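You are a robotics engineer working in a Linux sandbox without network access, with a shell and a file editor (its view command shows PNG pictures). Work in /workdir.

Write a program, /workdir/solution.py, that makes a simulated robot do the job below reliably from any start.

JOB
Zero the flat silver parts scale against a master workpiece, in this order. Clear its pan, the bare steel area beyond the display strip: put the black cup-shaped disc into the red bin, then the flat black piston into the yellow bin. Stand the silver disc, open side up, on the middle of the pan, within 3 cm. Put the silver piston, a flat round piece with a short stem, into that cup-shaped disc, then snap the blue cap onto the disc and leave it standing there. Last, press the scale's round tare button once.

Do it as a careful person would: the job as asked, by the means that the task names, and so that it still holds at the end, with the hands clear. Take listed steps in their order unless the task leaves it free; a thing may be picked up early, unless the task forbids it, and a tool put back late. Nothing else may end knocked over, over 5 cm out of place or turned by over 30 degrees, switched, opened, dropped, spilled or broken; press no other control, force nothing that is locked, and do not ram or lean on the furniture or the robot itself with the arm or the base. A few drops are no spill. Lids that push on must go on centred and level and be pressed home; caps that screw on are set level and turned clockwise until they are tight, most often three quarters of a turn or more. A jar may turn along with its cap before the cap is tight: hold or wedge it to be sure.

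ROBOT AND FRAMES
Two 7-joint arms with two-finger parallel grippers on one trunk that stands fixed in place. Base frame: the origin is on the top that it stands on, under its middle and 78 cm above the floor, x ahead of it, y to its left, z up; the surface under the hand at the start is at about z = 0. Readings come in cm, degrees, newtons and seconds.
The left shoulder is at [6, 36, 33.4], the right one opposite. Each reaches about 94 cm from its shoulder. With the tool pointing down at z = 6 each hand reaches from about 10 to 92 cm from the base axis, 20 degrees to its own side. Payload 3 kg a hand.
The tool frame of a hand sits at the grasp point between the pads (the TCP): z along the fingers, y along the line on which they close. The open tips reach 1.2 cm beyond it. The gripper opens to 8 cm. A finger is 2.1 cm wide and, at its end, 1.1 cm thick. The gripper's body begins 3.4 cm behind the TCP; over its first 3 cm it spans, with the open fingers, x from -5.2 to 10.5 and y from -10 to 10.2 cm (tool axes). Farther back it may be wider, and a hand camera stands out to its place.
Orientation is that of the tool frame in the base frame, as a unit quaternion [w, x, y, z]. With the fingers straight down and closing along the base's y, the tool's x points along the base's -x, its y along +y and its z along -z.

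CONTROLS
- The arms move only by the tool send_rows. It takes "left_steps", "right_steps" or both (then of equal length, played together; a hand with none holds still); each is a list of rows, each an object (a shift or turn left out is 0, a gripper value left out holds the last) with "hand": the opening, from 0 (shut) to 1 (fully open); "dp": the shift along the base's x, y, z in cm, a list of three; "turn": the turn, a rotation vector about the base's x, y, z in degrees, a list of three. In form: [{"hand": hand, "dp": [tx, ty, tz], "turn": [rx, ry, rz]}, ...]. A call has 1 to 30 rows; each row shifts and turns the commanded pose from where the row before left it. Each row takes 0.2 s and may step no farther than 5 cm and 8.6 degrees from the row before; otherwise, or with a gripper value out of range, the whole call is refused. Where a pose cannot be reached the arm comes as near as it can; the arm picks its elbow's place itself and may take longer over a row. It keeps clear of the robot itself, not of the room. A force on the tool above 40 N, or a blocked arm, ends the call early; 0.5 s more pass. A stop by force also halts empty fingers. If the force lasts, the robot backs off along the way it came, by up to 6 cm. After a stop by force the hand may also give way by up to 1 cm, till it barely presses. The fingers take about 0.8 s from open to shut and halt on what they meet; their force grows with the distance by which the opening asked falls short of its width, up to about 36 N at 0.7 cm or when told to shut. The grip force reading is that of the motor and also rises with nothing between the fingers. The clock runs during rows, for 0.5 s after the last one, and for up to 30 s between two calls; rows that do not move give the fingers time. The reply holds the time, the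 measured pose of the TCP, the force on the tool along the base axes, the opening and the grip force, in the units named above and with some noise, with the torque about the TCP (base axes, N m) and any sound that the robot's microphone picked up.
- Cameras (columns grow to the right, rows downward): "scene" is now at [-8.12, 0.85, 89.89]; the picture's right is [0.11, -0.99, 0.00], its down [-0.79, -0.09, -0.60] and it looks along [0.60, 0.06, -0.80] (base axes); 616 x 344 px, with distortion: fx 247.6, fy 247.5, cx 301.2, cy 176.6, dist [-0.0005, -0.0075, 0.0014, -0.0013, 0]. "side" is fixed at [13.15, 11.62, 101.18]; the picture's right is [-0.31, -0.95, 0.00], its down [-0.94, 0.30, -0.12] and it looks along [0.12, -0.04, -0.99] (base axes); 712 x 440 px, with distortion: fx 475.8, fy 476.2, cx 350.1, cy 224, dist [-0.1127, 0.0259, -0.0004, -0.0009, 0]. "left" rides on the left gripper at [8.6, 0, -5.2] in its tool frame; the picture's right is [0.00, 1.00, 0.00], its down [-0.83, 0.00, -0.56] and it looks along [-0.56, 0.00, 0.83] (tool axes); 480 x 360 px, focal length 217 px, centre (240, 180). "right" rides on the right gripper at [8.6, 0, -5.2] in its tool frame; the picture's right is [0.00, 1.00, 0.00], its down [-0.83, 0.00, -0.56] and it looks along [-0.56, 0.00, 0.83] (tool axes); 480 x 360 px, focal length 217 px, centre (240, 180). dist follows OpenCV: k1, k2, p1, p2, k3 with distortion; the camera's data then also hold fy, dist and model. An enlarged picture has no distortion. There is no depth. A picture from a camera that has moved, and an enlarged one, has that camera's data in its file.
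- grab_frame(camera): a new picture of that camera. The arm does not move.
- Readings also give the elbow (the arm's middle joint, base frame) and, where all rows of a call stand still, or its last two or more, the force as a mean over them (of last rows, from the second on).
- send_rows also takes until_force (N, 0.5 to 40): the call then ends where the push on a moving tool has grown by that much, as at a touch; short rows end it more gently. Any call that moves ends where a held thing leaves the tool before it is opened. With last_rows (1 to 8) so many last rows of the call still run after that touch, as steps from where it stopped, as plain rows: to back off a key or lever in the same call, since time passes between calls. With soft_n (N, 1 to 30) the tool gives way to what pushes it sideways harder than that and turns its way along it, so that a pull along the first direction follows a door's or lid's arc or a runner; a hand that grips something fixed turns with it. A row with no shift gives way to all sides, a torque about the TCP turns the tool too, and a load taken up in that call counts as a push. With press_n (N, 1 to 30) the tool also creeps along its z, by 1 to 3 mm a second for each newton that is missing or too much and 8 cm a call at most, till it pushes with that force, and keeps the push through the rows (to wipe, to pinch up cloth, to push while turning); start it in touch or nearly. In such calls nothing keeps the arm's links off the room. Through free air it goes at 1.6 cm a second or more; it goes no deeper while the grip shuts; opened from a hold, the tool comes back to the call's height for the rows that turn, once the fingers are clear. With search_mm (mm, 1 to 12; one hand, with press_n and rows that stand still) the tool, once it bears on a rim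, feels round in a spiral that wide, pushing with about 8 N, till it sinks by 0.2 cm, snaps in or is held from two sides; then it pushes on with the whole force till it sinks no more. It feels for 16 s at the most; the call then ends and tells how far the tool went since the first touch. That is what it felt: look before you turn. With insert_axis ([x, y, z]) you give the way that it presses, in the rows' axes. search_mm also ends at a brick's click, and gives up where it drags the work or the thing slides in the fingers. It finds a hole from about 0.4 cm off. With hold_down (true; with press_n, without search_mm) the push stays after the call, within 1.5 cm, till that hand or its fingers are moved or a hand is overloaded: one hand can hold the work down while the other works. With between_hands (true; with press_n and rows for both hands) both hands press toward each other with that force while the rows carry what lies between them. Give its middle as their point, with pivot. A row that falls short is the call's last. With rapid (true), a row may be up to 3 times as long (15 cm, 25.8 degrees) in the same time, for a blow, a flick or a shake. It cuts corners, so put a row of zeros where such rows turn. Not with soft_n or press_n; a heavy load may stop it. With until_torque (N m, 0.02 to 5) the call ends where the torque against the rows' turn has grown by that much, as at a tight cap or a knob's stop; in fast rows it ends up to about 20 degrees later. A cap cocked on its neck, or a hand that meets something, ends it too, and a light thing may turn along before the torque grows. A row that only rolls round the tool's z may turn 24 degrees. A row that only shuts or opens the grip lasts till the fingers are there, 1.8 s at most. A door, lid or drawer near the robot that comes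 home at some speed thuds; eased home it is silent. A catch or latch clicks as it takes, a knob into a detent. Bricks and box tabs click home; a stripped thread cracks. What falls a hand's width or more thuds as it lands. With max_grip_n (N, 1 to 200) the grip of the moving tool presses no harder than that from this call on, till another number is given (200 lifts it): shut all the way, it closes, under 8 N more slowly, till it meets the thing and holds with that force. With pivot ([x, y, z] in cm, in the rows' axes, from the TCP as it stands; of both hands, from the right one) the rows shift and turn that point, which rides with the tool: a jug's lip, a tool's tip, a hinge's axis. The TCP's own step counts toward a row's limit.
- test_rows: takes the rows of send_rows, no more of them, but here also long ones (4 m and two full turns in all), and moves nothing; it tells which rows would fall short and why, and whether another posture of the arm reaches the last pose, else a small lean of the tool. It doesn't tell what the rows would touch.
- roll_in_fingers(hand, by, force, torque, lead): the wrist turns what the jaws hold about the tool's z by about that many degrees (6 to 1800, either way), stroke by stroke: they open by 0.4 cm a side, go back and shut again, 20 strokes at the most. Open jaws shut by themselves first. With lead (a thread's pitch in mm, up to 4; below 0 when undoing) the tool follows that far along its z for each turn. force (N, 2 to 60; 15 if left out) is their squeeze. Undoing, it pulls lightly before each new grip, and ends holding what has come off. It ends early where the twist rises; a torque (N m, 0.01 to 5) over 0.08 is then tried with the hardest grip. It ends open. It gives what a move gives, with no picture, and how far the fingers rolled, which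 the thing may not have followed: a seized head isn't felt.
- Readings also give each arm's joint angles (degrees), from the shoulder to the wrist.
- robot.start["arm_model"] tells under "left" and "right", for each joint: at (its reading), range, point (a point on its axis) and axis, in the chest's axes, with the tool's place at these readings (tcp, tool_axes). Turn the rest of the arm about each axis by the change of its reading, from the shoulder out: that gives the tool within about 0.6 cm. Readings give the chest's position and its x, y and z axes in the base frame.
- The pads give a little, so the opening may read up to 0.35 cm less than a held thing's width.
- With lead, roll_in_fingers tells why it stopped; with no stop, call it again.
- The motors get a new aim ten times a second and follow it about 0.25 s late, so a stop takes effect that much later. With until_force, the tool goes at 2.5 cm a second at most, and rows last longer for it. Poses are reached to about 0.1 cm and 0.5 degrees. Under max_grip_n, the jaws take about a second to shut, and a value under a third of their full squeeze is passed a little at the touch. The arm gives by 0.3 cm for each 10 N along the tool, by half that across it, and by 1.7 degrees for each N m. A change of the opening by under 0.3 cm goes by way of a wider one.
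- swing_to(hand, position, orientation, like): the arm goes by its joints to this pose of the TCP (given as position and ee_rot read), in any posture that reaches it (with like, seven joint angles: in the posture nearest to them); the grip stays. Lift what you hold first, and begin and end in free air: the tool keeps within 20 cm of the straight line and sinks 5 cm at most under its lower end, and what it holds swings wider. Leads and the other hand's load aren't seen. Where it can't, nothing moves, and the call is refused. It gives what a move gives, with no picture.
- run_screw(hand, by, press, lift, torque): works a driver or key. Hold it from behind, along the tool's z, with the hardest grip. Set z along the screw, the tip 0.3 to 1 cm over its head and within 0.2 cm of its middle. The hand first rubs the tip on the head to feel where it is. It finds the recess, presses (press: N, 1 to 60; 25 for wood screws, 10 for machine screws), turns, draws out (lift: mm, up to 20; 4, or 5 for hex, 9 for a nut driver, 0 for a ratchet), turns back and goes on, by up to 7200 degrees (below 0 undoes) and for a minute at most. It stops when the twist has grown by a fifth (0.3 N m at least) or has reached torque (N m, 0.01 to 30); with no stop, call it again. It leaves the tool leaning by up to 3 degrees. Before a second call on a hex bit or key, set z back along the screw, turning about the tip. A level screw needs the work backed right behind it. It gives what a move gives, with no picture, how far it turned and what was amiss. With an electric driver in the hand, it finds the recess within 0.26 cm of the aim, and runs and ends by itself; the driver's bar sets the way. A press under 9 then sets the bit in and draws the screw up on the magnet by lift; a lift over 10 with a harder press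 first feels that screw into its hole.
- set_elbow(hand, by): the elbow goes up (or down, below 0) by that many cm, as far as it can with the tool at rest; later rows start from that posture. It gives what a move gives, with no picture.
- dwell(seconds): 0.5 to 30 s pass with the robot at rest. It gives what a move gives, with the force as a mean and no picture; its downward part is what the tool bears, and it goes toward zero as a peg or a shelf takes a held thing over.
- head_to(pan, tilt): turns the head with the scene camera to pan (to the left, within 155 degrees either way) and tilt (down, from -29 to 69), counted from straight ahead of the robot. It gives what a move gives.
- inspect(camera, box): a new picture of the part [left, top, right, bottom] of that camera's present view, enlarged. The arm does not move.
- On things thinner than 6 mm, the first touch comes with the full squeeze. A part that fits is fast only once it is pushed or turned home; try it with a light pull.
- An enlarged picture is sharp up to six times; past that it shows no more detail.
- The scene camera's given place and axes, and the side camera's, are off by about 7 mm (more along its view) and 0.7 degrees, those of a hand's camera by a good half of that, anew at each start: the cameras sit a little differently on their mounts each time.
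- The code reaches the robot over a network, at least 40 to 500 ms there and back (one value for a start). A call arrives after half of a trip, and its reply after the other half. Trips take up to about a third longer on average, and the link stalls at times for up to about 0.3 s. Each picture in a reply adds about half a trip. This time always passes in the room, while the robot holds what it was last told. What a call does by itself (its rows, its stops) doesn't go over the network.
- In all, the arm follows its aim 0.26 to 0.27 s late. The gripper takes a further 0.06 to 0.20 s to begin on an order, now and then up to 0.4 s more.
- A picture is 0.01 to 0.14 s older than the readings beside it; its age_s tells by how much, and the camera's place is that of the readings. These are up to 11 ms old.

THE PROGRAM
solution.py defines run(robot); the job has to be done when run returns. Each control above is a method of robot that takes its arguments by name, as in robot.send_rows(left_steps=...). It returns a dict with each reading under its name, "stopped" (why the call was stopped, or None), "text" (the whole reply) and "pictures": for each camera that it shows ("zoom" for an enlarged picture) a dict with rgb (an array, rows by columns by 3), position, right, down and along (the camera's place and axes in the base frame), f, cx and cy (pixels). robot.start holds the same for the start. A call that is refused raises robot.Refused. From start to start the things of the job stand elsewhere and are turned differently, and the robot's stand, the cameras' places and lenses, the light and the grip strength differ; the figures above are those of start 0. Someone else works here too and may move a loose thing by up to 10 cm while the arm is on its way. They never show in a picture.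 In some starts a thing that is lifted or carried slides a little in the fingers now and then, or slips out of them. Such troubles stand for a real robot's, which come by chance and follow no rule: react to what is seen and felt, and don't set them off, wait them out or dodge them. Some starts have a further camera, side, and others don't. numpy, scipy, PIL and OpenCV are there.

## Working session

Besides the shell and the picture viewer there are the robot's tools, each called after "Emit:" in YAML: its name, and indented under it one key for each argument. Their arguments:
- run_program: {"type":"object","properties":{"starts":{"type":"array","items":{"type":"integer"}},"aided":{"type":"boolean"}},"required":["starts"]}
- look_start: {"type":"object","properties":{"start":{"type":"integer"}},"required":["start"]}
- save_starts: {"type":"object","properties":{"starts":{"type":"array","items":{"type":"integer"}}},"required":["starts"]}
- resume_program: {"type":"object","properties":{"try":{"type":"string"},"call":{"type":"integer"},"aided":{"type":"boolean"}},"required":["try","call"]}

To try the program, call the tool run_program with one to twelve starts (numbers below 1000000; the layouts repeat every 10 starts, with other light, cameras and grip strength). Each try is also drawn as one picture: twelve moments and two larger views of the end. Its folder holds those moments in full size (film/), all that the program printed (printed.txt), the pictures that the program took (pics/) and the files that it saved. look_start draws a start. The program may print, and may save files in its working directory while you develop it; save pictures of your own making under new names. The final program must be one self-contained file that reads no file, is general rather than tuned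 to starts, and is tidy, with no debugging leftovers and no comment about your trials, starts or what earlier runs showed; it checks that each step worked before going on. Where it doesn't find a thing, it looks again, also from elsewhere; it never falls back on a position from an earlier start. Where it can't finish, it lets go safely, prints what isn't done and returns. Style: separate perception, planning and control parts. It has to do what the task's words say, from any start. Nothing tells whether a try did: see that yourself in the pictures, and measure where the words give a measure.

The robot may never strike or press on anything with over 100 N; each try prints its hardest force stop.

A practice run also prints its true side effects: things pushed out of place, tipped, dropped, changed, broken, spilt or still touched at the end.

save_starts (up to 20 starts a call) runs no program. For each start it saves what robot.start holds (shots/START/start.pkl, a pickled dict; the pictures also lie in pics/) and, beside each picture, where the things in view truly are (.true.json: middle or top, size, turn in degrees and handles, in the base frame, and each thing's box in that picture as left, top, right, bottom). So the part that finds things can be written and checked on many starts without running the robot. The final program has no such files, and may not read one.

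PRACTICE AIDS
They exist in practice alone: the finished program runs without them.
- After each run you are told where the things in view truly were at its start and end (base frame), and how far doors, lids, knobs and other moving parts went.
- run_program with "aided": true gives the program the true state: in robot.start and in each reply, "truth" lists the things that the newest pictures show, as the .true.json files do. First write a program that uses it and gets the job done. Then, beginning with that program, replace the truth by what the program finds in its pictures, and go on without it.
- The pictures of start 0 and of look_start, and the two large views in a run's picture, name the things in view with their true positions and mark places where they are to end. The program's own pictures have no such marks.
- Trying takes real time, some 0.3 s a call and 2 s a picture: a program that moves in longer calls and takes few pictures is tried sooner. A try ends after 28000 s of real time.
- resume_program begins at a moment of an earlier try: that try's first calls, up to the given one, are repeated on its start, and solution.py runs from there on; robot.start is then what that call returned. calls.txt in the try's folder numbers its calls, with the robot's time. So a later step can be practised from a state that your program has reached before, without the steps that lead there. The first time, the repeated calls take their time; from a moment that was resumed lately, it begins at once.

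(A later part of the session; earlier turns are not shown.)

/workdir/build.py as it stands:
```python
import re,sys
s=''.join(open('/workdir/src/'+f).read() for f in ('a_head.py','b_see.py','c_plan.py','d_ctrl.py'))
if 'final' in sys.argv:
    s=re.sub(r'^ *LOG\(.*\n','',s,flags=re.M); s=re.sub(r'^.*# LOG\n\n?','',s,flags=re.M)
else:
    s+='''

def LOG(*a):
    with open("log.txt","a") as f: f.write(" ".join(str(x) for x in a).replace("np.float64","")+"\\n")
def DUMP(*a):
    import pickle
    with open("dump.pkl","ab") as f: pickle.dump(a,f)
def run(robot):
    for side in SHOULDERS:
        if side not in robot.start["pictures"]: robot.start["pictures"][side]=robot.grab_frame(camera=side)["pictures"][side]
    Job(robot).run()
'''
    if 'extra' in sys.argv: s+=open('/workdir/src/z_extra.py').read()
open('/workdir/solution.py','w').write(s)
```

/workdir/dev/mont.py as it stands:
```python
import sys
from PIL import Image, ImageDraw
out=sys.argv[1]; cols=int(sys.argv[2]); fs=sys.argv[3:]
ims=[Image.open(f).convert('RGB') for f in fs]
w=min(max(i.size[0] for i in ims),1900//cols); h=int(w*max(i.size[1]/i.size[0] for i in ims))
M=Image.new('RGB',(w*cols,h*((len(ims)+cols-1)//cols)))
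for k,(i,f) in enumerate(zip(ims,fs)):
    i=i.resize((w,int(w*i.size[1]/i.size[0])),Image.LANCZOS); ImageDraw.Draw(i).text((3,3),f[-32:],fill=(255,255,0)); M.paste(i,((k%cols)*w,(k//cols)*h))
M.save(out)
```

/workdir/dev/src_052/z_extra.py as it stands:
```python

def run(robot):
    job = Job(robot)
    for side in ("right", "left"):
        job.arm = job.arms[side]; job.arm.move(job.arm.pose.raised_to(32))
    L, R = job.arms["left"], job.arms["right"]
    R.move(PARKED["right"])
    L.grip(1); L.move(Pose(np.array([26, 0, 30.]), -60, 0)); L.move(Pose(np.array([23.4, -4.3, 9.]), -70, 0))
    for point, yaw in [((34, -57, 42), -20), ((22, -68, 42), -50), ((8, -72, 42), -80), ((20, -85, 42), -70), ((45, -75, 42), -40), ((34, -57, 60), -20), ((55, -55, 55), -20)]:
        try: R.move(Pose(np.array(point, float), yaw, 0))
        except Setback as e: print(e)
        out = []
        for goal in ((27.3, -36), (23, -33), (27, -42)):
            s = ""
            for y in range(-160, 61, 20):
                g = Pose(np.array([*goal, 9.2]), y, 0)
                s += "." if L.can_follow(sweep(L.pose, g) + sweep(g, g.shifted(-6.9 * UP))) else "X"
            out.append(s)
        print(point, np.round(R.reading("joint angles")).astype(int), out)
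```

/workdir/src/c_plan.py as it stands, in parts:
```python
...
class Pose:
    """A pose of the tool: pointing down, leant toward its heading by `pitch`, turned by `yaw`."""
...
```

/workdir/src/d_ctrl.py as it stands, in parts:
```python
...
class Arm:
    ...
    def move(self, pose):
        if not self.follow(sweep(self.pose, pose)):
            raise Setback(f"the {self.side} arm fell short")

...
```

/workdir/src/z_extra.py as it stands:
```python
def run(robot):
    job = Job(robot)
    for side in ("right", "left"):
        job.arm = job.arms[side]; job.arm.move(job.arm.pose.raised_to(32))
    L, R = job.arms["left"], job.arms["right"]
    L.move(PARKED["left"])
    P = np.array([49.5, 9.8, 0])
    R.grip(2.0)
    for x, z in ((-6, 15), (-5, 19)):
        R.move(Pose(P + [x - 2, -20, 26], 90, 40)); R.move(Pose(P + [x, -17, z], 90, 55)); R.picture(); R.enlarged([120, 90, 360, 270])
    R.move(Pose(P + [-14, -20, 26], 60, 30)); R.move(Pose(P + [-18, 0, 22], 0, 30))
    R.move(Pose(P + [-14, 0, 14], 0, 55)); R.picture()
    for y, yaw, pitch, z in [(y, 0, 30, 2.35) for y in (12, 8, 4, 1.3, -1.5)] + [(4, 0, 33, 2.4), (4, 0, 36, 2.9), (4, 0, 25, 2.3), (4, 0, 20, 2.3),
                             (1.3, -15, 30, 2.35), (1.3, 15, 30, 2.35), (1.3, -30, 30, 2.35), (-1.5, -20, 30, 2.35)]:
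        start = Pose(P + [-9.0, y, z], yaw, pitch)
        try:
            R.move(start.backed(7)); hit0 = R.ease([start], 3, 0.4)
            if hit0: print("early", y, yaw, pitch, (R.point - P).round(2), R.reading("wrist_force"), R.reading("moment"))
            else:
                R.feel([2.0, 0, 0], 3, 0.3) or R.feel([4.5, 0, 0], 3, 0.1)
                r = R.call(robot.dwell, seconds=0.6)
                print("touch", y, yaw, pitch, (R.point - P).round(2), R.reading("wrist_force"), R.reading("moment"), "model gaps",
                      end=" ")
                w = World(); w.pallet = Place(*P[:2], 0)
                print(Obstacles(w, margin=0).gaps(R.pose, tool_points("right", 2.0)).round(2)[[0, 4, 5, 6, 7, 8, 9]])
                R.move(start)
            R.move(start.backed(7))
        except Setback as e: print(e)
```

Emit:
run_program:
  starts: [3]
  aided: true

```text
start 3: the program crashed; ended at 36 s after 15 calls; force stops 0; side effects: none; picture: runs/059_start3/film.png
truly, at the start (base frame, cm): disc middle [25.1, 2.6, 2.9], turned -81.0 degrees; rejects bin middle [26.4, 27.0, 2.5], turned -171.0 degrees; piston middle [23.5, 10.1, 2.6], turned 99.0 degrees; pistons bin middle [40.6, -28.5, 2.5], turned 78.0 degrees; disc middle [17.5, 17.0, 1.3], turned 0.0 degrees; parts scale pan top [20.8, 6.1, 1.8], turned -90.0 degrees; piston middle [36.9, 4.2, 0.8], turned -70.0 degrees; parts scale tare button middle [12.8, 0.9, 1.9], slid to -0.0 (shut 0.0, open 0.2); emergency stop middle [39.0, 44.9, 8.1], slid to 0.0 (shut 0.0, open 0.8); conveyor stop button middle [33.2, 44.9, 6.0], slid to -0.0 (shut 0.0, open 0.4); conveyor start button middle [33.2, 48.8, 6.0], slid to -0.0 (shut 0.0, open 0.4); belt speed dial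 middle [34.1, 53.5, 6.4], turned to 0.0 degrees (shut -45.0, open 45.0); main switch middle [39.6, 60.3, 6.4], turned to 90.0 degrees (shut 0.0, open 90.0); pallet plate middle [49.5, 9.8, 13.0], turned 0.0 degrees; disc middle [46.4, 16.1, 16.1], turned 0.0 degrees; destination switch middle [34.3, 60.3, 6.4], turned to -45.0 degrees (shut -45.0, open 45.0)
truly, at the end (base frame, cm): disc middle [25.1, 2.6, 2.9], turned -81.0 degrees; rejects bin middle [26.4, 27.0, 2.5], turned -171.0 degrees; piston middle [23.5, 10.1, 2.6], turned 99.0 degrees; pistons bin middle [40.6, -28.5, 2.5], turned 78.0 degrees; disc middle [17.5, 17.0, 1.3], turned 0.0 degrees; parts scale pan top [20.8, 6.1, 1.8], turned -90.0 degrees; piston middle [36.9, 4.2, 0.8], turned -70.0 degrees; parts scale tare button middle [12.8, 0.9, 1.9], slid to -0.0 (shut 0.0, open 0.2); disc middle [46.4, 16.1, 16.1], turned 0.0 degrees; pallet plate middle [49.5, 9.8, 13.0], turned 0.0 degrees; parts scale middle [19.0, 6.1, 0.9], turned -90.0 degrees; cap middle [29.5, -6.0, 0.4], turned 0.0 degrees; pallet gate middle [37.1, 70.0, 13.5], slid to 0.0 (shut 0.0, open 2.4); destination switch middle [34.3, 60.3, 6.4], turned to -45.0 degrees (shut -45.0, open 45.0); belt speed dial middle [34.1, 53.5, 6.4], turned to 0.0 degrees (shut -45.0, open 45.0); emergency stop middle [39.0, 44.9, 8.1], slid to 0.0 (shut 0.0, open 0.8)
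truly, parts that move: parts scale tare button slides from 0 (shut) to 2 (open) mm: -0 at the start, -0 to -0 on the way, -0 at the end; emergency stop slides from 0 (shut) to 8 (open) mm: 0 at the start, 0 to 0 on the way, 0 at the end; conveyor stop button slides from 0 (shut) to 4 (open) mm: -0 at the start, -0 to -0 on the way, -0 at the end; conveyor start button slides from 0 (shut) to 4 (open) mm: -0 at the start, -0 to -0 on the way, -0 at the end; belt speed dial turns from -45 (shut) to 45 (open) degrees: 0 at the start, 0 to 0 on the way, 0 at the end; main switch turns from 0 (shut) to 90 (open) degrees: 90 at the start, 90 to 90 on the way, 90 at the end; destination switch turns from -45 (shut) to 45 (open) degrees: -45 at the start, -45 to -45 on the way, -45 at the end; pallet gate slides from 0 (shut) to 24 (open) mm: 0 at the start, 0 to 0 on the way, 0 at the end
Traceback (most recent call last):
  File "solution.py", line 2001, in run
    R.move(Pose(P + [-14, 0, 14], 0, 55)); R.picture()
    ~~~~~~^^^^^^^^^^^^^^^^^^^^^^^^^^^^^^^
  File "solution.py", line 1283, in move
    raise Setback(f"the {self.side} arm fell short")
<run_path>.Setback: the right arm fell short
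```

```bash
cd /workdir && d=runs/059_start3; ls $d/pics/*.png; tail -3 $d/log.txt | cut -c1-300; python dev/mont.py /tmp/m.png 2 $(ls $d/pics/*.png | tail -4)
```

```text
runs/059_start3/pics/000_left.png
runs/059_start3/pics/000_right.png
runs/059_start3/pics/000_scene.png
runs/059_start3/pics/000_side.png
runs/059_start3/pics/009_right.png
runs/059_start3/pics/010_zoom.png
runs/059_start3/pics/014_right.png
runs/059_start3/pics/015_zoom.png
J right [-26, -44, 94, 139, 31, 31, 48] [31.4, 9.8, 22.1]
J right [-41, -48, 107, 139, -30, 11, 108] [35.0, 9.9, 15.0]
TEXT None ["right hand out of reach, approached as far as the arm can: row 8 (row 8: the arm would meet the robot's body; short by 1.1 cm and 3.0 degrees)"] [34.97  9.89 15.01] 2.01
```

View /tmp/m.png

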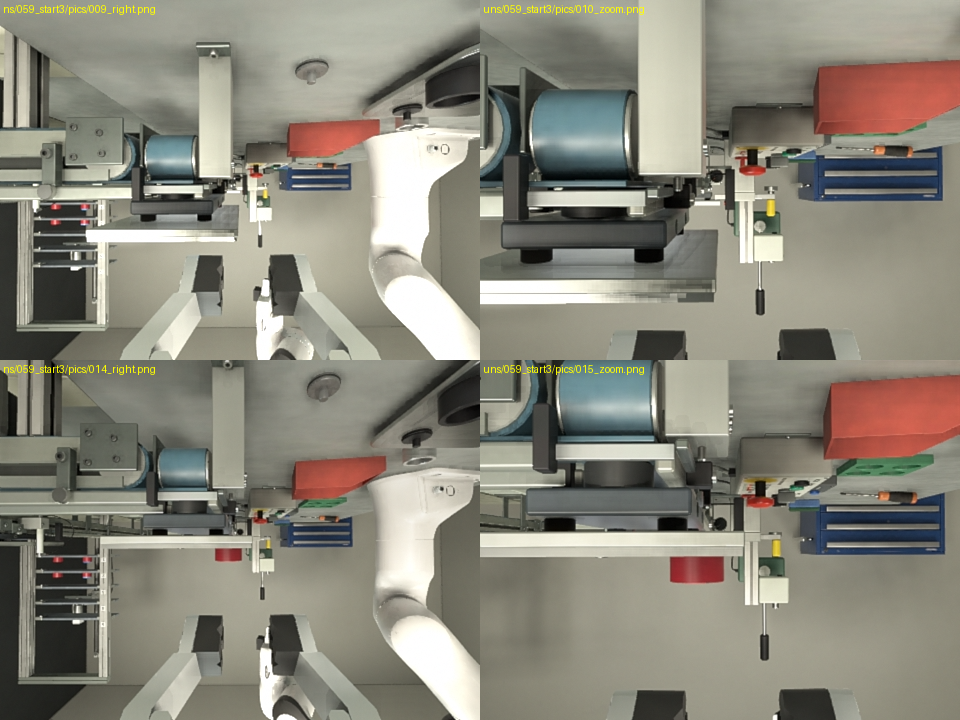

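```bash
cd /workdir && python - <<'EOF'
s=open('src/z_extra.py').read()
a=s.index('    for x, z in ((-6, 15)'); b=s.index('    for y, yaw, pitch, z in')
s=s[:a]+'    R.move(Pose(P + [-14, 0, 32], 0, 10)); R.move(Pose(P + [-14, 4, 12], 0, 20))\n'+s[b:]
open('src/z_extra.py','w').write(s)
EOF
python build.py extra
```

```text
(no output)
```

Emit:
run_program:
  starts: [3]
  aided: true

```text
start 3: the program ran to its end; ended at 197 s after 83 calls; force stops 0; side effects: none; picture: runs/060_start3/film.png
truly, at the start (base frame, cm): disc middle [25.1, 2.6, 2.9], turned -81.0 degrees; rejects bin middle [26.4, 27.0, 2.5], turned -171.0 degrees; piston middle [23.5, 10.1, 2.6], turned 99.0 degrees; pistons bin middle [40.6, -28.5, 2.5], turned 78.0 degrees; disc middle [17.5, 17.0, 1.3], turned 0.0 degrees; parts scale pan top [20.8, 6.1, 1.8], turned -90.0 degrees; piston middle [36.9, 4.2, 0.8], turned -70.0 degrees; parts scale tare button middle [12.8, 0.9, 1.9], slid to -0.0 (shut 0.0, open 0.2); emergency stop middle [39.0, 44.9, 8.1], slid to 0.0 (shut 0.0, open 0.8); conveyor stop button middle [33.2, 44.9, 6.0], slid to -0.0 (shut 0.0, open 0.4); conveyor start button middle [33.2, 48.8, 6.0], slid to -0.0 (shut 0.0, open 0.4); belt speed dial middle [34.1, 53.5, 6.4], turned to 0.0 degrees (shut -45.0, open 45.0); main switch middle [39.6, 60.3, 6.4], turned to 90.0 degrees (shut 0.0, open 90.0); pallet plate middle [49.5, 9.8, 13.0], turned 0.0 degrees; disc middle [46.4, 16.1, 16.1], turned 0.0 degrees; destination switch middle [34.3, 60.3, 6.4], turned to -45.0 degrees (shut -45.0, open 45.0)
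truly, at the end (base frame, cm): disc middle [25.1, 2.6, 2.9], turned -81.0 degrees; rejects bin middle [26.5, 27.0, 2.5], turned -170.0 degrees; piston middle [23.5, 10.1, 2.6], turned 99.0 degrees; pistons bin middle [40.6, -28.5, 2.5], turned 78.0 degrees; disc middle [17.5, 17.0, 1.3], turned 0.0 degrees; parts scale pan top [20.8, 6.1, 1.8], turned -90.0 degrees; piston middle [36.9, 4.2, 0.8], turned -70.0 degrees; parts scale tare button middle [12.8, 0.9, 1.9], slid to -0.0 (shut 0.0, open 0.2); pallet plate middle [49.6, 9.8, 13.0], turned -1.0 degrees; disc middle [46.6, 16.2, 16.1], turned -1.0 degrees; cap middle [29.5, -6.0, 0.4], turned 0.0 degrees; parts scale middle [19.0, 6.1, 0.9], turned -90.0 degrees; pallet gate middle [37.1, 70.0, 13.5], slid to 0.0 (shut 0.0, open 2.4); emergency stop middle [39.0, 44.9, 8.1], slid to 0.0 (shut 0.0, open 0.8); conveyor stop button middle [33.2, 44.9, 6.0], slid to -0.0 (shut 0.0, open 0.4); destination switch middle [34.3, 60.3, 6.4], turned to -45.0 degrees (shut -45.0, open 45.0)
truly, parts that move: parts scale tare button slides from 0 (shut) to 2 (open) mm: -0 at the start, -0 to -0 on the way, -0 at the end; emergency stop slides from 0 (shut) to 8 (open) mm: 0 at the start, 0 to 0 on the way, 0 at the end; conveyor stop button slides from 0 (shut) to 4 (open) mm: -0 at the start, -0 to -0 on the way, -0 at the end; conveyor start button slides from 0 (shut) to 4 (open) mm: -0 at the start, -0 to -0 on the way, -0 at the end; belt speed dial turns from -45 (shut) to 45 (open) degrees: 0 at the start, 0 to 0 on the way, 0 at the end; main switch turns from 0 (shut) to 90 (open) degrees: 90 at the start, 90 to 90 on the way, 90 at the end; destination switch turns from -45 (shut) to 45 (open) degrees: -45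 at the start, -45 to -45 on the way, -45 at the end; pallet gate slides from 0 (shut) to 24 (open) mm: 0 at the start, 0 to 0 on the way, 0 at the end
early 12 0 30 [-10.92  12.04   5.51] [-0.1, -0.9, 1.4] [0.01, 0.1, 0.0]
early 8 0 30 [-9.64  7.99  3.42] [-0.5, -0.1, 1.3] [0.08, 0.08, 0.01]
touch 4 0 30 [-6.13  4.1   2.4 ] [-1.0, -1.3, 0.0] [0.02, -0.06, -0.08] model gaps [0.77 1.41 0.31 2.26 0.59 1.03 3.9 ]
touch 1.3 0 30 [-6.32  1.32  2.36] [-0.2, 0.3, -0.2] [0.02, -0.04, -0.07] model gaps [0.78 1.54 0.45 2.38 0.61 1.18 6.68]
touch -1.5 0 30 [-6.27 -1.51  2.41] [-1.2, 0.0, 0.6] [0.02, -0.05, -0.05] model gaps [ 0.74  1.57  0.47  2.4  -0.79  1.19  9.51]
touch 4 0 33 [-5.94  4.02  2.33] [-0.4, -0.8, 1.1] [0.03, -0.03, -0.1] model gaps [0.16 1.78 0.55 2.61 0.6  1.14 4.  ]
touch 4 0 36 [-5.68  3.99  2.86] [-0.8, 0.0, -0.8] [0.02, -0.05, -0.08] model gaps [0.08 1.99 0.17 2.72 0.62 1.19 4.01]
touch 4 0 25 [-6.55  3.93  2.39] [-0.9, -0.6, -0.2] [0.02, -0.03, -0.02] model gaps [ 0.86  0.91 -0.04  1.69  0.6   0.93  4.07]
touch 4 0 20 [-6.98  4.05  2.27] [-2.1, 0.7, 0.0] [-0.03, -0.32, -0.07] model gaps [0.78 0.53 0.07 1.17 0.68 0.91 3.94]
touch 1.3 -15 30 [-7.37  1.34  2.45] [-0.2, -0.2, -0.7] [0.01, -0.04, 0.02] model gaps [0.81 2.54 0.68 3.33 1.23 1.13 5.67]
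touch 1.3 15 30 [-8.68  1.3   2.34] [-0.8, -0.4, 0.4] [0.02, 0.01, 0.01] model gaps [0.68 1.5  1.75 2.35 0.52 2.52 7.96]
early 1.3 -30 30 [-9.01  1.26  2.35] [-0.2, -0.2, 0.5] [0.0, -0.08, 0.04]
touch -1.5 -20 30 [-7.54 -1.5   2.34] [0.4, -0.7, 0.1] [0.01, 0.0, 0.04] model gaps [0.78 2.32 0.57 3.11 0.56 0.52 8.22]
```

```bash
cd /workdir && ls && ls src && wc -l src/* && python build.py final && python dev/lint.py solution.py && wc -l solution.py
```

```text
build.py
dev
pics
runs
shots
solution.py
src
start0
a_head.py
b_see.py
c_plan.py
d_ctrl.py
z_extra.py
   187 src/a_head.py
   543 src/b_see.py
   444 src/c_plan.py
   803 src/d_ctrl.py
    26 src/z_extra.py
  2003 total
no docstring: ['__init__', 'refine', 'misfits', '__init__', '__init__', 'merit']
1944 solution.py
```

```bash
cd /workdir && cat src/a_head.py src/d_ctrl.py
```

```text
"""Zero the parts scale against a master workpiece.

The file has four parts: the shapes of the things, perception (pictures in, places out),
planning (places in, hand poses out) and control (the arms and the steps of the job).
Lengths are in cm, angles in degrees, forces in newtons, places in the base frame.
"""
import itertools
from dataclasses import dataclass, replace

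import cv2
import numpy as np
from scipy.optimize import least_squares, minimize
from scipy.signal import correlate
from scipy.spatial.transform import Rotation

UP = np.array([0.0, 0.0, 1.0])


def turned(yaw):
    """The matrix of a turn about the vertical."""
    return Rotation.from_euler("z", yaw, degrees=True).as_matrix()


def flat_distance(a, b):
    return float(np.hypot(a[0] - b[0], a[1] - b[1]))


# ======================================================================================
# Shapes
# ======================================================================================

def circle(radius, centre=(0, 0)):
    angle = np.linspace(0, 2 * np.pi, 120, endpoint=False)
    return np.column_stack([np.cos(angle), np.sin(angle)]) * radius + centre


def oblong(half, corner=0.0, centre=(0, 0)):
    """Evenly spaced points round a rectangle with rounded corners."""
    arc = circle(corner + 1e-3)
    knots = arc + np.sign(np.roll(arc, -1, 0) + arc) * (np.array(half) - corner)
    knots = np.vstack([knots, knots[:1]])
    length = np.r_[0, np.cumsum(np.linalg.norm(np.diff(knots, axis=0), axis=1))]
    along = np.arange(0, length[-1], 0.05)
    return np.column_stack([np.interp(along, length, knots[:, k]) for k in (0, 1)]) + centre


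def box_points(lower, upper, spacing=1.2):
    """Points on the faces of a box."""
    ticks = [np.linspace(a, b, int(np.ceil((b - a) / spacing)) + 1) for a, b in zip(lower, upper)]
    points = np.array(list(itertools.product(*ticks)))
    return points[(np.isclose(points, lower) | np.isclose(points, upper)).any(1)]


def tube_points(radius, bottom, top):
    """Points on the wall of an upright tube."""
    return np.array([(x, y, z) for x, y in circle(radius)[::6]
                     for z in np.linspace(bottom, top, int(np.ceil((top - bottom) / 1.2)) + 1)])


@dataclass(frozen=True)
class Shape:
    """A round thing, measured from the middle of its foot."""
    colour: str
    solids: tuple               # tubes: inner radius, outer radius, bottom, top
    edges: tuple                # circular edges that show from near by: radius, height
    face: tuple                 # a circle on its upper face: radius, height
    marks: tuple = ()           # circular edges that show from afar: radius, height, weight
    underside: tuple = ()       # circular edges that show once it has tipped
    flanks: bool = False        # whether the straight outlines of its tubes count as edges
    waist: float = 0.0          # the height at which it is widest
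    grip_width: float = 0.0
    grip_height: float = 0.0
    tip_height: float = 0.0     # no corner of a finger that takes it goes lower
    usual_lean: float = 20.0    # of the fingers that take it, at most
    least_score: float = 0.47   # of a fit that counts as a sighting

    @property
    def radius(self):
        return max(solid[1] for solid in self.solids)

    @property
    def height(self):
        return max(solid[3] for solid in self.solids)

    @property
    def tipped(self):
        """The shape as it shows when it lies any way up; from afar it is no more than a lump."""
        lump = tuple((share * self.radius, 0.8 * self.radius, 0.14) for share in np.linspace(0.7, 1.15, 10))
        return replace(self, edges=self.edges + self.underside, flanks=True, marks=lump)

    def hull(self, foot, margin=0.0):
        """Points round the thing as it stands there."""
        return foot + tube_points(self.radius + margin, 0, self.height)

    def waist_height(self, axis):
        """How high the middle of its waist is when it lies with its axis this way."""
        return max(radius * np.hypot(*axis[:2]) + (self.waist - z) * axis[2]
                   for _, radius, *heights in self.solids for z in heights)

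    def lying_foot(self, place, axis):
        """Its foot when it lies at this place with its axis this way."""
        return place + self.waist_height(axis) * UP - self.waist * axis


def cup_shape(colour, top, grip_height, least_score):
    return Shape(colour, solids=((0, 2.0, 0, 0.5), (1.5, 2.0, 0, top)),
                 edges=((1.935, top), (1.56, top), (1.995, top - 0.07), (1.5, top - 0.07), (0.4, 0.5)),
                 face=(1.75, top), marks=((1.97, top, 0.55), (1.53, top, 0.45)), underside=((1.935, 0), (1.995, 0.07)),
                 waist=top / 2, grip_width=4.0, grip_height=grip_height, tip_height=0.7, least_score=least_score)


def piston_shape(colour):
    return Shape(colour, solids=((0, 1.43, 0, 0.6), (0, 1.48, 0.26, 0.34), (0, 0.4, 0, 1.55)),
                 edges=((1.365, 0.6), (1.425, 0.535), (1.425, 0.385), (1.47, 0.26), (1.42, 0.07),
                        (0.335, 1.55), (0.4, 1.49)),
                 face=(0.95, 0.6), marks=((1.41, 0.55, 0.75), (0.38, 1.55, 0.25)), underside=((1.365, 0),),
                 waist=0.3, grip_width=0.8, grip_height=1.97, tip_height=0.77, least_score=0.4)


SHAPES = {
    "black disc": cup_shape("black", top=2.1, grip_height=1.9, least_score=0.47),
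    "black piston": piston_shape("black"),
    "silver disc": cup_shape("silver", top=2.5, grip_height=2.0, least_score=0.41),
    "silver piston": piston_shape("silver"),
    "blue cap": Shape("blue", solids=((0, 1.45, 0, 0.4), (0, 2.0, 0.4, 0.8)),
                      edges=((1.935, 0.8), (1.995, 0.735), (2.0, 0.48), (0.45, 0.8)),
                      face=(1.2, 0.8), marks=((1.98, 0.75, 1.0),), underside=((1.39, 0), (1.45, 0.06), (1.935, 0.4)),
                      waist=0.6, grip_width=4.0, grip_height=1.55, tip_height=0.25, usual_lean=10),
    "capped disc": Shape("blue", solids=((0, 2.0, 0, 2.9),),
                         edges=((1.935, 2.9), (1.995, 2.835), (2.0, 2.58), (0.45, 2.9)),
                         face=(1.2, 2.9), marks=((1.98, 2.85, 1.0),), underside=((1.935, 0), (1.995, 0.07)),
                         waist=1.45, grip_width=4.0, grip_height=2.0, tip_height=0.7),
    "tare button": Shape("black", solids=((0, 0.9, 0, 0.25),), edges=((0.9, 0.2), (0.9, 0.02)), face=(0.75, 0.25),
                         marks=((0.9, 0.15, 1.0),)),
}
# The silver disc with the silver piston down on its floor; the edges are the piston's.
SEATED_PISTON = Shape("silver", solids=((1.5, 2.0, 0, 2.5), (0, 1.43, 0, 1.1), (0, 0.4, 0, 2.05)),
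                      edges=((1.365, 1.1), (1.425, 1.035), (0.335, 2.05), (0.4, 1.99)), face=(0.3, 2.05),
                      least_score=0.4)
BORE_RADIUS = 1.5
CAP_SEAT = 2.1      # the height of the cap's foot over the disc's when it is on

SCALE_HALF, SCALE_TOP, SCALE_CORNER = (8.35, 7.85), 1.8, 1.7
PAN_MIDDLE, TARE_BUTTON, DISPLAY = (1.8, 0.0), (-6.2, -5.2), (-6.15, 0.0)   # in the scale's frame
DISPLAY_HALF = (1.25, 3.0)
BIN_HALF, BIN_TOP, BIN_LOW_END, BIN_SLOPE_START, BIN_FLOOR = (7.5, 5.0), 5.0, 3.0, 2.3, 0.3
PALLET_HALF, PALLET_TOP, PALLET_HOLE, PALLET_HOLE_RADIUS = (5.75, 9.25), 15.2, (3.15, 6.35), 2.15

CAMERA_PLACE = np.array([8.6, 0.0, -5.2])       # of a hand's camera, in the tool frame
CAMERA_AXES = ((0, 1, 0), (-0.8275, 0, -0.5615), (-0.5615, 0, 0.8275))      # right, down, along
FINGER_TIP = 1.2
PALM = ((-3.2, -10.2, -3.5), (3.2, 10.2, -3.4))


def finger_boxes(opening):
    """Lower and upper corners of the boxes that hold the two fingers, in the tool frame."""
    boxes = []
    for side in (-1, 1):
        for thickness, back, front in ((1.25, -0.9, FINGER_TIP), (2.0, -2.0, -0.7), (2.8, -3.4, -1.8)):
            y = sorted((side * opening / 2, side * (opening / 2 + thickness)))
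            boxes.append(((-1.05, y[0], back), (1.05, y[1], front)))
    return boxes


@dataclass(frozen=True)
class Place:
    """Where an oblong thing stands."""
    x: float
    y: float
    yaw: float

    def __repr__(self): return f"({self.x:.1f},{self.y:.1f},{self.yaw:.0f})"  # LOG

    @property
    def middle(self):
        return np.array([self.x, self.y, 0.0])

    def point(self, local, z=0.0):
        return self.middle + turned(self.yaw) @ [local[0], local[1], z]

    def local(self, points):
        return (points - self.middle) @ turned(self.yaw)

    def covers(self, points, half, margin=0.0):
        return (np.abs(self.local(points)[..., :2]) <= np.add(half, margin)).all(-1)


# ======================================================================================
# Control
# ======================================================================================

GRIP_FORCE = 25
ATTEMPTS = 6
MOST_OFF_MIDDLE = {"silver disc": 2.0, "capped disc": 2.6}      # farther off, it is stood on the pan anew
TRAVEL_HEIGHT = 8.0     # an empty hand keeps its fingertips above the bins
PARKED = {side: Pose(np.array([34.0, 57.0 * sign, 42.0]), 20.0 * sign) for side, sign in OUTWARD.items()}
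PARKED_JOINTS = [-37, -40, 0, 141, 0, 78, -17]
VANTAGES = ((31, 0, 28), (53, 4, 36), (38, 20, 30), (38, -18, 30), (24, 0, 26), (40, 4, 38), (60, -6, 38))


class Setback(Exception):
    """A step did not go as planned; it may be tried again."""


class Arm:
    """One arm with its fingers and its camera."""

    def __init__(self, robot, side, readings):
        self.robot, self.side, self.readings = robot, side, readings
        self.mount = None       # the camera's mount error, once it has been measured
        self.targets_tried = []     # the parts on which it was tried to measure it
        self.load = None
        self.sounds = []

    def reading(self, name):
        return self.readings[f"{self.side}_{name}"]

    @property
    def point(self):
        return np.array(self.reading("position"), float)

    @property
    def opening(self):
        return max(self.reading("grip_width"), 0.0)

    @property
    def axes(self):
        """The tool's axes, from the joint angles, which are read more finely than its quaternion."""
        model, turn = self.robot.start["arm_model"][self.side], Rotation.identity()
        for axis, at, now in zip(model["axis"], model["at"], self.reading("joint angles")):
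            turn = turn * Rotation.from_rotvec(np.multiply(axis, now - at) / np.linalg.norm(axis), degrees=True)
        return np.transpose(self.readings["chest axes"]) @ turn.as_matrix() @ np.transpose(model["tool_axes"])

    @property
    def pose(self):
        axes, middle = self.axes, bearing(self.side, self.point) - 45 * OUTWARD[self.side]
        yaw = np.degrees(np.arctan2(-axes[0, 1], axes[1, 1]))
        pitch = np.degrees(np.arctan2(-axes[2, 0], -axes[2, 2]))
        return Pose(self.point, middle + (yaw - middle + 180) % 360 - 180, pitch)

    @property
    def contorted(self):
        """Whether the shoulder has wound itself up to near the end of its travel."""
        return np.abs(self.reading("joint angles")[:3]).max() > 135

    def call(self, control, **arguments):
        """Call one of the robot's controls, and keep its readings and what it heard."""
        try:
            reply = control(**arguments)
        except self.robot.Refused as refusal:
            raise Setback(f"a move was refused ({refusal})") from refusal
        self.readings.update(reply)
        self.sounds += [line for line in reply["text"].splitlines() if line.startswith("heard")]
        LOG("J", self.side, np.round(self.reading("joint angles")).astype(int).tolist(), self.point.round(1).tolist())
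        return reply

    def send(self, rows, **options):
        """Play rows; gives why they were stopped, or None."""
        for first in range(0, len(rows), 30):
            reply = self.call(self.robot.send_rows, **{f"{self.side}_steps": rows[first:first + 30]}, **options)
            if reply["stopped"] and "as much as was asked" not in reply["stopped"] or "out of reach" in reply["text"]: LOG("TEXT", reply["stopped"], [l for l in reply["text"].splitlines() if "reach" in l or "heard" in l], self.point, self.opening)  # LOG
            if reply["stopped"] or "out of reach" in reply["text"]:
                return reply["stopped"]
        return None

    def rows_through(self, poses, most_shift=4.5, most_turn=8.0):
        """Rows that lead from the present pose through poses."""
        rows, point, axes = [], self.point, self.axes
        for pose in poses:
            shift, turn = pose.point - point, Rotation.from_matrix(pose.axes @ axes.T).as_rotvec(degrees=True)
            count = int(max(np.linalg.norm(shift) / most_shift, np.linalg.norm(turn) / most_turn)) + 1
            rows += [{"dp": (shift / count).tolist(), "turn": (turn / count).tolist()}] * count
            point, axes = pose.point, pose.axes
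        return rows

    def can_follow(self, poses):
        """Ask the robot whether the arm reaches all the poses."""
        samples = [poses[k] for k in np.unique(np.linspace(0, len(poses) - 1, 30).round().astype(int))]
        try:
            verdict = self.robot.test_rows(**{f"{self.side}_steps": self.rows_through(samples, np.inf, np.inf)})["text"]
        except self.robot.Refused:
            return False
        if "every row is in reach" not in verdict: LOG("TEST", self.side, poses[-1], verdict[:400].replace("\n", " "))  # LOG
        return "every row is in reach" in verdict

    def follow(self, poses):
        """Go through poses; tells whether the last one was reached."""
        stopped = self.send(self.rows_through(poses) + [{}, {}])
        self.check_load()
        if stopped:
            raise Setback(f"the {self.side} arm was stopped ({stopped})")
        return np.linalg.norm(self.point - poses[-1].point) < 0.6

    def move(self, pose):
        if not self.follow(sweep(self.pose, pose)):
            raise Setback(f"the {self.side} arm fell short")

    def ease(self, poses, force, step=0.1):
        """Go slowly through poses until something pushes back; tells whether something did."""
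        stopped = self.send(self.rows_through(poses, step, 2.0), until_force=force)
        self.check_load()
        return bool(stopped)

    def feel(self, shift, force, step=0.1):
        """Shift slowly until something pushes back; tells whether something did."""
        count = int(np.linalg.norm(shift) / step) + 1
        stopped = self.send([{"dp": (np.asarray(shift) / count).tolist()}] * count, until_force=force)
        self.check_load()
        return bool(stopped)

    def unwind(self):
        """Rise, and swing by the joints into the parking pose with the arm untwisted."""
        self.send(self.rows_through([self.pose.raised_to(30)]))
        parked = PARKED[self.side]
        self.call(self.robot.swing_to, hand=self.side, position=parked.point.tolist(), like=PARKED_JOINTS,
                  orientation=np.roll(Rotation.from_matrix(parked.axes).as_quat(), 1).tolist())
        self.check_load()

    def grip(self, width):
        self.send([{"hand": float(np.clip(width / 8, 0, 1))}, {}], max_grip_n=GRIP_FORCE)
< truncated lines 321-671 >
...rests on something, a little below the pose at most, and let go."""
        arm = self.arm
        if not arm.feel(pose.point + 0.8 * UP - arm.point, 3, step=0.3):
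            arm.feel(-1.1 * UP, 3)
        LOG("set down", (arm.point - pose.point).round(2), pose)
        name, foot = arm.load.name, arm.held()[0]
        if arm.point[2] > pose.point[2] + MOST_SLIDE + 0.2:
            self.world.taken.append(foot)
            arm.move(arm.pose.shifted(1.5 * UP))
            raise Setback(f"the {name} met something on its way down")
        self.world.parts[name] = np.r_[foot[:2], self.world.floor(foot)]
        self.let_go()

    def put_aside(self, tilt=20):
        """Stand whatever is held on the nearest free place."""
        if self.arm.load:
            self.set_down(self.carry(free_spots(self.world, self.arm.held()[0]), tilt=tilt))

    def insert(self, name):
        """Take a part to the silver disc, lead it into the bore, and let go."""
        world, disc, depth = self.world, SHAPES["silver disc"], ENTRIES[name].depth

        def spots():
            return [(0.0, world.parts["silver disc"] + disc.height * UP)]

        self.take(name, spots)
        arm = self.arm
        for _ in range(ATTEMPTS):
            pose, cup = self.carry(spots()), world.parts["silver disc"]
            picture = self.measure_load(also=cup + tube_points(3.0, 2, 2.5))
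            seen = fit_round(arm.view(picture), disc, cup, slack=1.3)
            LOG("cup", (seen.foot - cup).round(3), round(seen.score, 2))
            if seen.score < disc.least_score - 0.1:
                world.taken.append(world.forget("silver disc"))
                raise Setback("the silver disc is no longer in its place")
            world.parts["silver disc"], mouth = seen.foot, seen.foot + disc.height * UP
            way = plan_entry(arm.side, world, arm.load, mouth, pose.yaw)
            arm.move(way[0])
            blocked = arm.ease(way, 3.5, step=0.14)
            foot = arm.held()[0]
            LOG("entry", name, round(way[0].pitch - way[-1].pitch), (foot - mouth).round(2), arm.readings["stopped"] and arm.readings["stopped"][:18])
            fingers_allow = arm.load.foot @ -arm.load.axis - FINGER_TIP + 0.05
            if self.heard("snap") or mouth[2] - foot[2] > (0.55 if blocked else 0.3) * min(depth, fingers_allow):
                world.parts["silver disc"] = np.r_[foot[:2], cup[2]]
                return self.let_go()
            arm.move(arm.pose.shifted(1.2 * UP))
        raise Setback(f"the {name} does not go into the silver disc")

    def rest_fingers_over(self, point, opening=0):
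        """Bring the fingers over a point that they are to press; gives the pose in which they would touch it."""
        side, pose = plan_press(self.world, point, opening, self.side_costs())
        if pose is None:
            raise Setback("there is no room to press")
        self.use(side)
        self.arm.grip(4)
        self.travel(pose.backed(HOVER), onward=pose)
        return pose

    # ---- the steps of the job ----

    def look_round(self):
        """Raise both hands, park the left one, and find everything."""
        for side in ("right", "left"):
            self.arm = self.arms[side]
            self.arm.move(self.arm.pose.raised_to(32))
        self.use("right")
        self.search(["blue cap", "black disc", "black piston", "silver disc", "silver piston"])

    def is_in_bin(self, name, colour):
        """Look for the part in the bin and, if it is not seen there, wherever it is."""
        world, lost_at = self.world, self.arm.point
        self.look_from_above(world.bins[colour].middle, distance=15)
        self.watch_fixtures()
        place, foot = world.bins[colour], world.forget(name)
        if foot is not None:
            foot = self.sight(name, foot, slack=2.0)
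        if foot is None:
            foot = black_thing_in_bin(self.arm.close_up(place.middle + tube_points(9, 0, BIN_TOP)), place)
        if foot is None:
            self.search([name], near=lost_at)
        else:
            world.parts[name] = foot
        return world.bins[colour].covers(world.parts[name], BIN_HALF, -0.5)

    def put_in_bin(self, name, colour):
        """Set a black part down in its bin, and look that it is there."""
        world = self.world

        def spots():
            return bin_spots(world.bins[colour])

        may_be_in = name not in world.parts or world.bins[colour].covers(world.parts[name], BIN_HALF)
        if may_be_in and self.is_in_bin(name, colour):
            return
        self.take(name, spots, tilt=20)
        for _ in range(ATTEMPTS):
            planned = world.bins[colour].middle
            pose = self.carry(spots(), BIN_TOP + MOST_SLIDE + 0.3, tilt=20)
            if not self.watch_fixtures() and flat_distance(planned, world.bins[colour].middle) < 1.0:
                LOG("bin pose", pose, self.arm.side)
                self.set_down(pose)
                if self.is_in_bin(name, colour):
                    return
                break
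        raise Setback(f"the {name} is not in the {colour} bin")

    def is_on_pan(self, name, within):
        """Look whether the part stands on the middle of the pan."""
        self.locate(name, near=self.world.pan_middle())
        self.watch_fixtures()
        off = flat_distance(self.world.parts[name], self.world.pan_middle())
        LOG("on pan", name, round(off, 2))
        return off < within and name not in self.world.tipped

    def stand_on_pan(self, name):
        """Stand the part on the middle of the pan, and look that it is there."""
        world = self.world

        def spots():
            return [(0.0, world.pan_middle())]

        self.take(name, spots)
        for _ in range(ATTEMPTS):
            pose = self.carry(spots())
            self.measure_load()
            if not self.watch_fixtures() and abs(self.arm.load.upright_pitch - pose.pitch) < 6:
                self.set_down(self.arm.load.pose_for(world.pan_middle(), pose.yaw, pose.pitch))
                if self.is_on_pan(name, 1.5):
                    return
                break
        raise Setback(f"the {name} is not on the middle of the pan")

    def keep_on_pan(self, name):
        if not self.is_on_pan(name, MOST_OFF_MIDDLE[name]):
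            self.stand_on_pan(name)

    def look_on_disc(self, name, most_sunk):
        """Note the part's place if it lies on the silver disc's rim."""
        rim = self.world.parts["silver disc"] + SHAPES["silver disc"].height * UP
        view = self.arm.close_up(SHAPES[name].hull(rim, 1.5))
        seen = fit_round(view, SHAPES[name], rim - 0.2 * UP, slack=1.8, depth=0.5, tilts=np.eye(3)[:2])
        LOG("on disc", name, (seen.foot - rim).round(2), round(seen.tilt, 1), round(seen.score, 2))
        if seen.score > 0.56 and seen.foot[2] > rim[2] - most_sunk:
            self.world.parts[name] = seen.foot
            return seen
        return None

    def sees_piston_in(self, cup):
        """Whether a picture from here shows the piston down on the floor of the disc at this place."""
        seen = fit_round(self.arm.close_up(SHAPES["silver disc"].hull(cup, 0.2)), SEATED_PISTON, cup, slack=0.15)
        LOG("seated", (seen.foot - cup).round(2), round(seen.score, 2))
        return seen.score > SEATED_PISTON.least_score

    def press_into_bore(self):
        """Press one finger into the silver disc; gives how far over the disc's foot its tip came to rest."""
        cup, disc = self.world.parts["silver disc"], SHAPES["silver disc"]
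        pose = self.rest_fingers_over(cup + disc.height * UP, opening=4)
        arm = self.arm
        arm.move(pose.backed(2.2))
        arm.ease([pose.backed(-1.1)], 3)
        if arm.point[2] < pose.point[2] + 1.0:
            arm.ease([pose.backed(-1.1)], 30)
        height = disc.height + arm.point[2] - pose.point[2]
        LOG("poked", height.round(2), arm.reading("wrist_force"))
        arm.move(pose.backed(3))
        return height

    def piston_is_seated(self):
        """Look whether the piston lies on the disc's floor. Where that is not seen, feel for its stem,
        which also presses down a piston that has jammed in the bore at a slant."""
        for _ in range(ATTEMPTS):
            self.keep_on_pan("silver disc")
            cup = self.world.parts["silver disc"]
            if self.sees_piston_in(cup) or any(self.sees_piston_in(cup) for _ in self.go_round(cup + 3 * UP)):
                return True
            if self.look_on_disc("silver piston", 0.25):
                return False
            proud = self.press_into_bore() - SEATED_PISTON.face[1]
            if proud < 0.12:
                return proud > -0.2
        return False

    def put_piston_in(self):
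        """Put the silver piston into the disc, unless it has already fallen in, and check it."""
        if {"silver piston", "silver disc"} <= set(self.world.parts) or not self.piston_is_seated():
            self.insert("silver piston")
            if not self.piston_is_seated():
                raise Setback("the silver piston does not lie in the disc")

    def cap_lies_flat(self):
        """Look whether the cap lies level and centred on the disc, with its plug in the bore."""
        world = self.world
        if "silver disc" in world.parts:
            self.look_from_above(world.parts["silver disc"] + 3 * UP)
            seen = self.look_on_disc("blue cap", 0.8)
            if seen:
                sunk = seen.foot[2] - world.parts["silver disc"][2] < CAP_SEAT + 0.25
                if sunk and seen.tilt < 3.5:
                    world.parts["silver disc"] = np.r_[seen.foot[:2], world.parts["silver disc"][2]]
                return sunk and seen.tilt < 3.5
        if not self.heard("snap"):
            self.keep_on_pan("silver disc")
        return False

    def lay_cap_on(self):
        """Lay the cap on the disc, unless it already lies there, and check it."""
        name, world = "blue cap", self.world
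        untouched = {name, "silver disc"} <= set(world.parts) and world.parts[name][2] < CAP_SEAT
        if untouched or not self.cap_lies_flat():
            self.insert(name)
            if not self.cap_lies_flat():
                raise Setback("the blue cap does not lie flat on the disc")

    def press_cap(self):
        """Press the cap with the shut fingers till it is heard to snap."""
        pose = self.rest_fingers_over(self.world.parts["silver disc"] + SHAPES["capped disc"].height * UP)
        arm = self.arm
        arm.grip(0)
        arm.move(pose.shifted(0.6 * UP))
        for force in (16, 24, 32):
            if not arm.feel(-2.0 * UP, force) or self.heard("snap"):
                break
        LOG("pressed", force, (arm.point - pose.point).round(2), arm.reading("wrist_force"), arm.sounds)
        arm.move(pose.backed(3))
        arm.grip(5)
        if not self.heard("snap"):
            raise Setback("the blue cap has not snapped on")

    def snap_cap_on(self):
        """Snap the cap onto the disc, and look that the two stand on the middle of the pan."""
        if not self.heard("snap"):
            self.lay_cap_on()
            self.press_cap()
        self.world.join_parts()
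        self.keep_on_pan("capped disc")

    def click_tare(self):
        """Press the tare button in one light stroke, and listen for its click."""
        world, name = self.world, "tare button"
        button = world.scale.point(TARE_BUTTON, SCALE_TOP)
        pose = self.rest_fingers_over(button + SHAPES[name].height * UP)
        if self.arm.mount is None:
            self.calibrate()
            self.travel(pose.backed(HOVER))
        arm, foot = self.arm, self.sight(name, button)
        if foot is None:
            world.scale = None
            self.search()
            self.keep_on_pan("capped disc")
            raise Setback("the tare button is not where it was seen")
        pose = pose.shifted(foot - button)
        arm.grip(0)
        arm.move(pose.shifted(1.2 * UP))
        arm.move(pose.shifted(0.6 * UP))
        arm.sounds.clear()
        arm.send([{"dp": [0, 0, -0.05]}] * 26 + [{"dp": [0, 0, 0.3]}] * 2, until_force=2.5, last_rows=2)
        LOG("tare", arm.readings["stopped"], arm.sounds, (arm.point - pose.point).round(2))
        self.tare_clicked = any("click" in line for line in arm.sounds)
        arm.move(pose.backed(3))
        arm.grip(6)

    def scale_reads_zero(self):
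        display = self.world.scale.point(DISPLAY, SCALE_TOP)
        self.look_from_above(display, distance=12)
        self.watch_fixtures()
        return display_reads_zero(self.arm.close_up(display + tube_points(4, 0, 0)), self.world.scale)

    def tare(self):
        """Press the tare button, never again once it has clicked; then look at the pan and the display."""
        if not self.tare_clicked:
            self.click_tare()
        self.keep_on_pan("capped disc")
        if not self.scale_reads_zero():
            raise Setback("the scale does not read zero")

    # ---- the whole job ----

    def attempt(self, step):
        """Do a step, trying again after setbacks; tells whether it was done."""
        for _ in range(ATTEMPTS):
            try:
                if step != self.look_round and self.world.missing():
                    self.search()
                self.put_aside()
                step()
                return True
            except Setback as setback:
                print(f"Setback: {setback}.")
                LOG("SETBACK", setback, self.arm.point, self.arm.readings["clock"])
        return False

    def lower_and_let_go(self):
        if self.arm.load:
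            self.arm.feel(-self.arm.held()[0][2] * UP, 3, step=0.3)
            self.let_go()

    def withdraw(self):
        """Let go of whatever is still held and take the hand clear."""
        for action in (self.put_aside, self.lower_and_let_go, self.park):
            try:
                action()
            except Setback as setback:
                print(f"While withdrawing: {setback}.")

    def run(self):
        """Do the steps in their order, as far as they succeed, and tell what is left."""
        steps = (("look round", self.look_round),
                 ("put the black disc into the red bin", lambda: self.put_in_bin("black disc", "red")),
                 ("put the black piston into the yellow bin", lambda: self.put_in_bin("black piston", "yellow")),
                 ("stand the silver disc on the pan", lambda: self.stand_on_pan("silver disc")),
                 ("put the silver piston into the disc", self.put_piston_in),
                 ("snap the blue cap on", self.snap_cap_on),
                 ("press the tare button", self.tare))
        undone = [text for text, _ in itertools.dropwhile(lambda step: self.attempt(step[1]), steps)]
        self.withdraw()
        print(f"Not done: {'; '.join(undone)}." if undone else "Done.")


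def run(robot):
    Job(robot).run()
```

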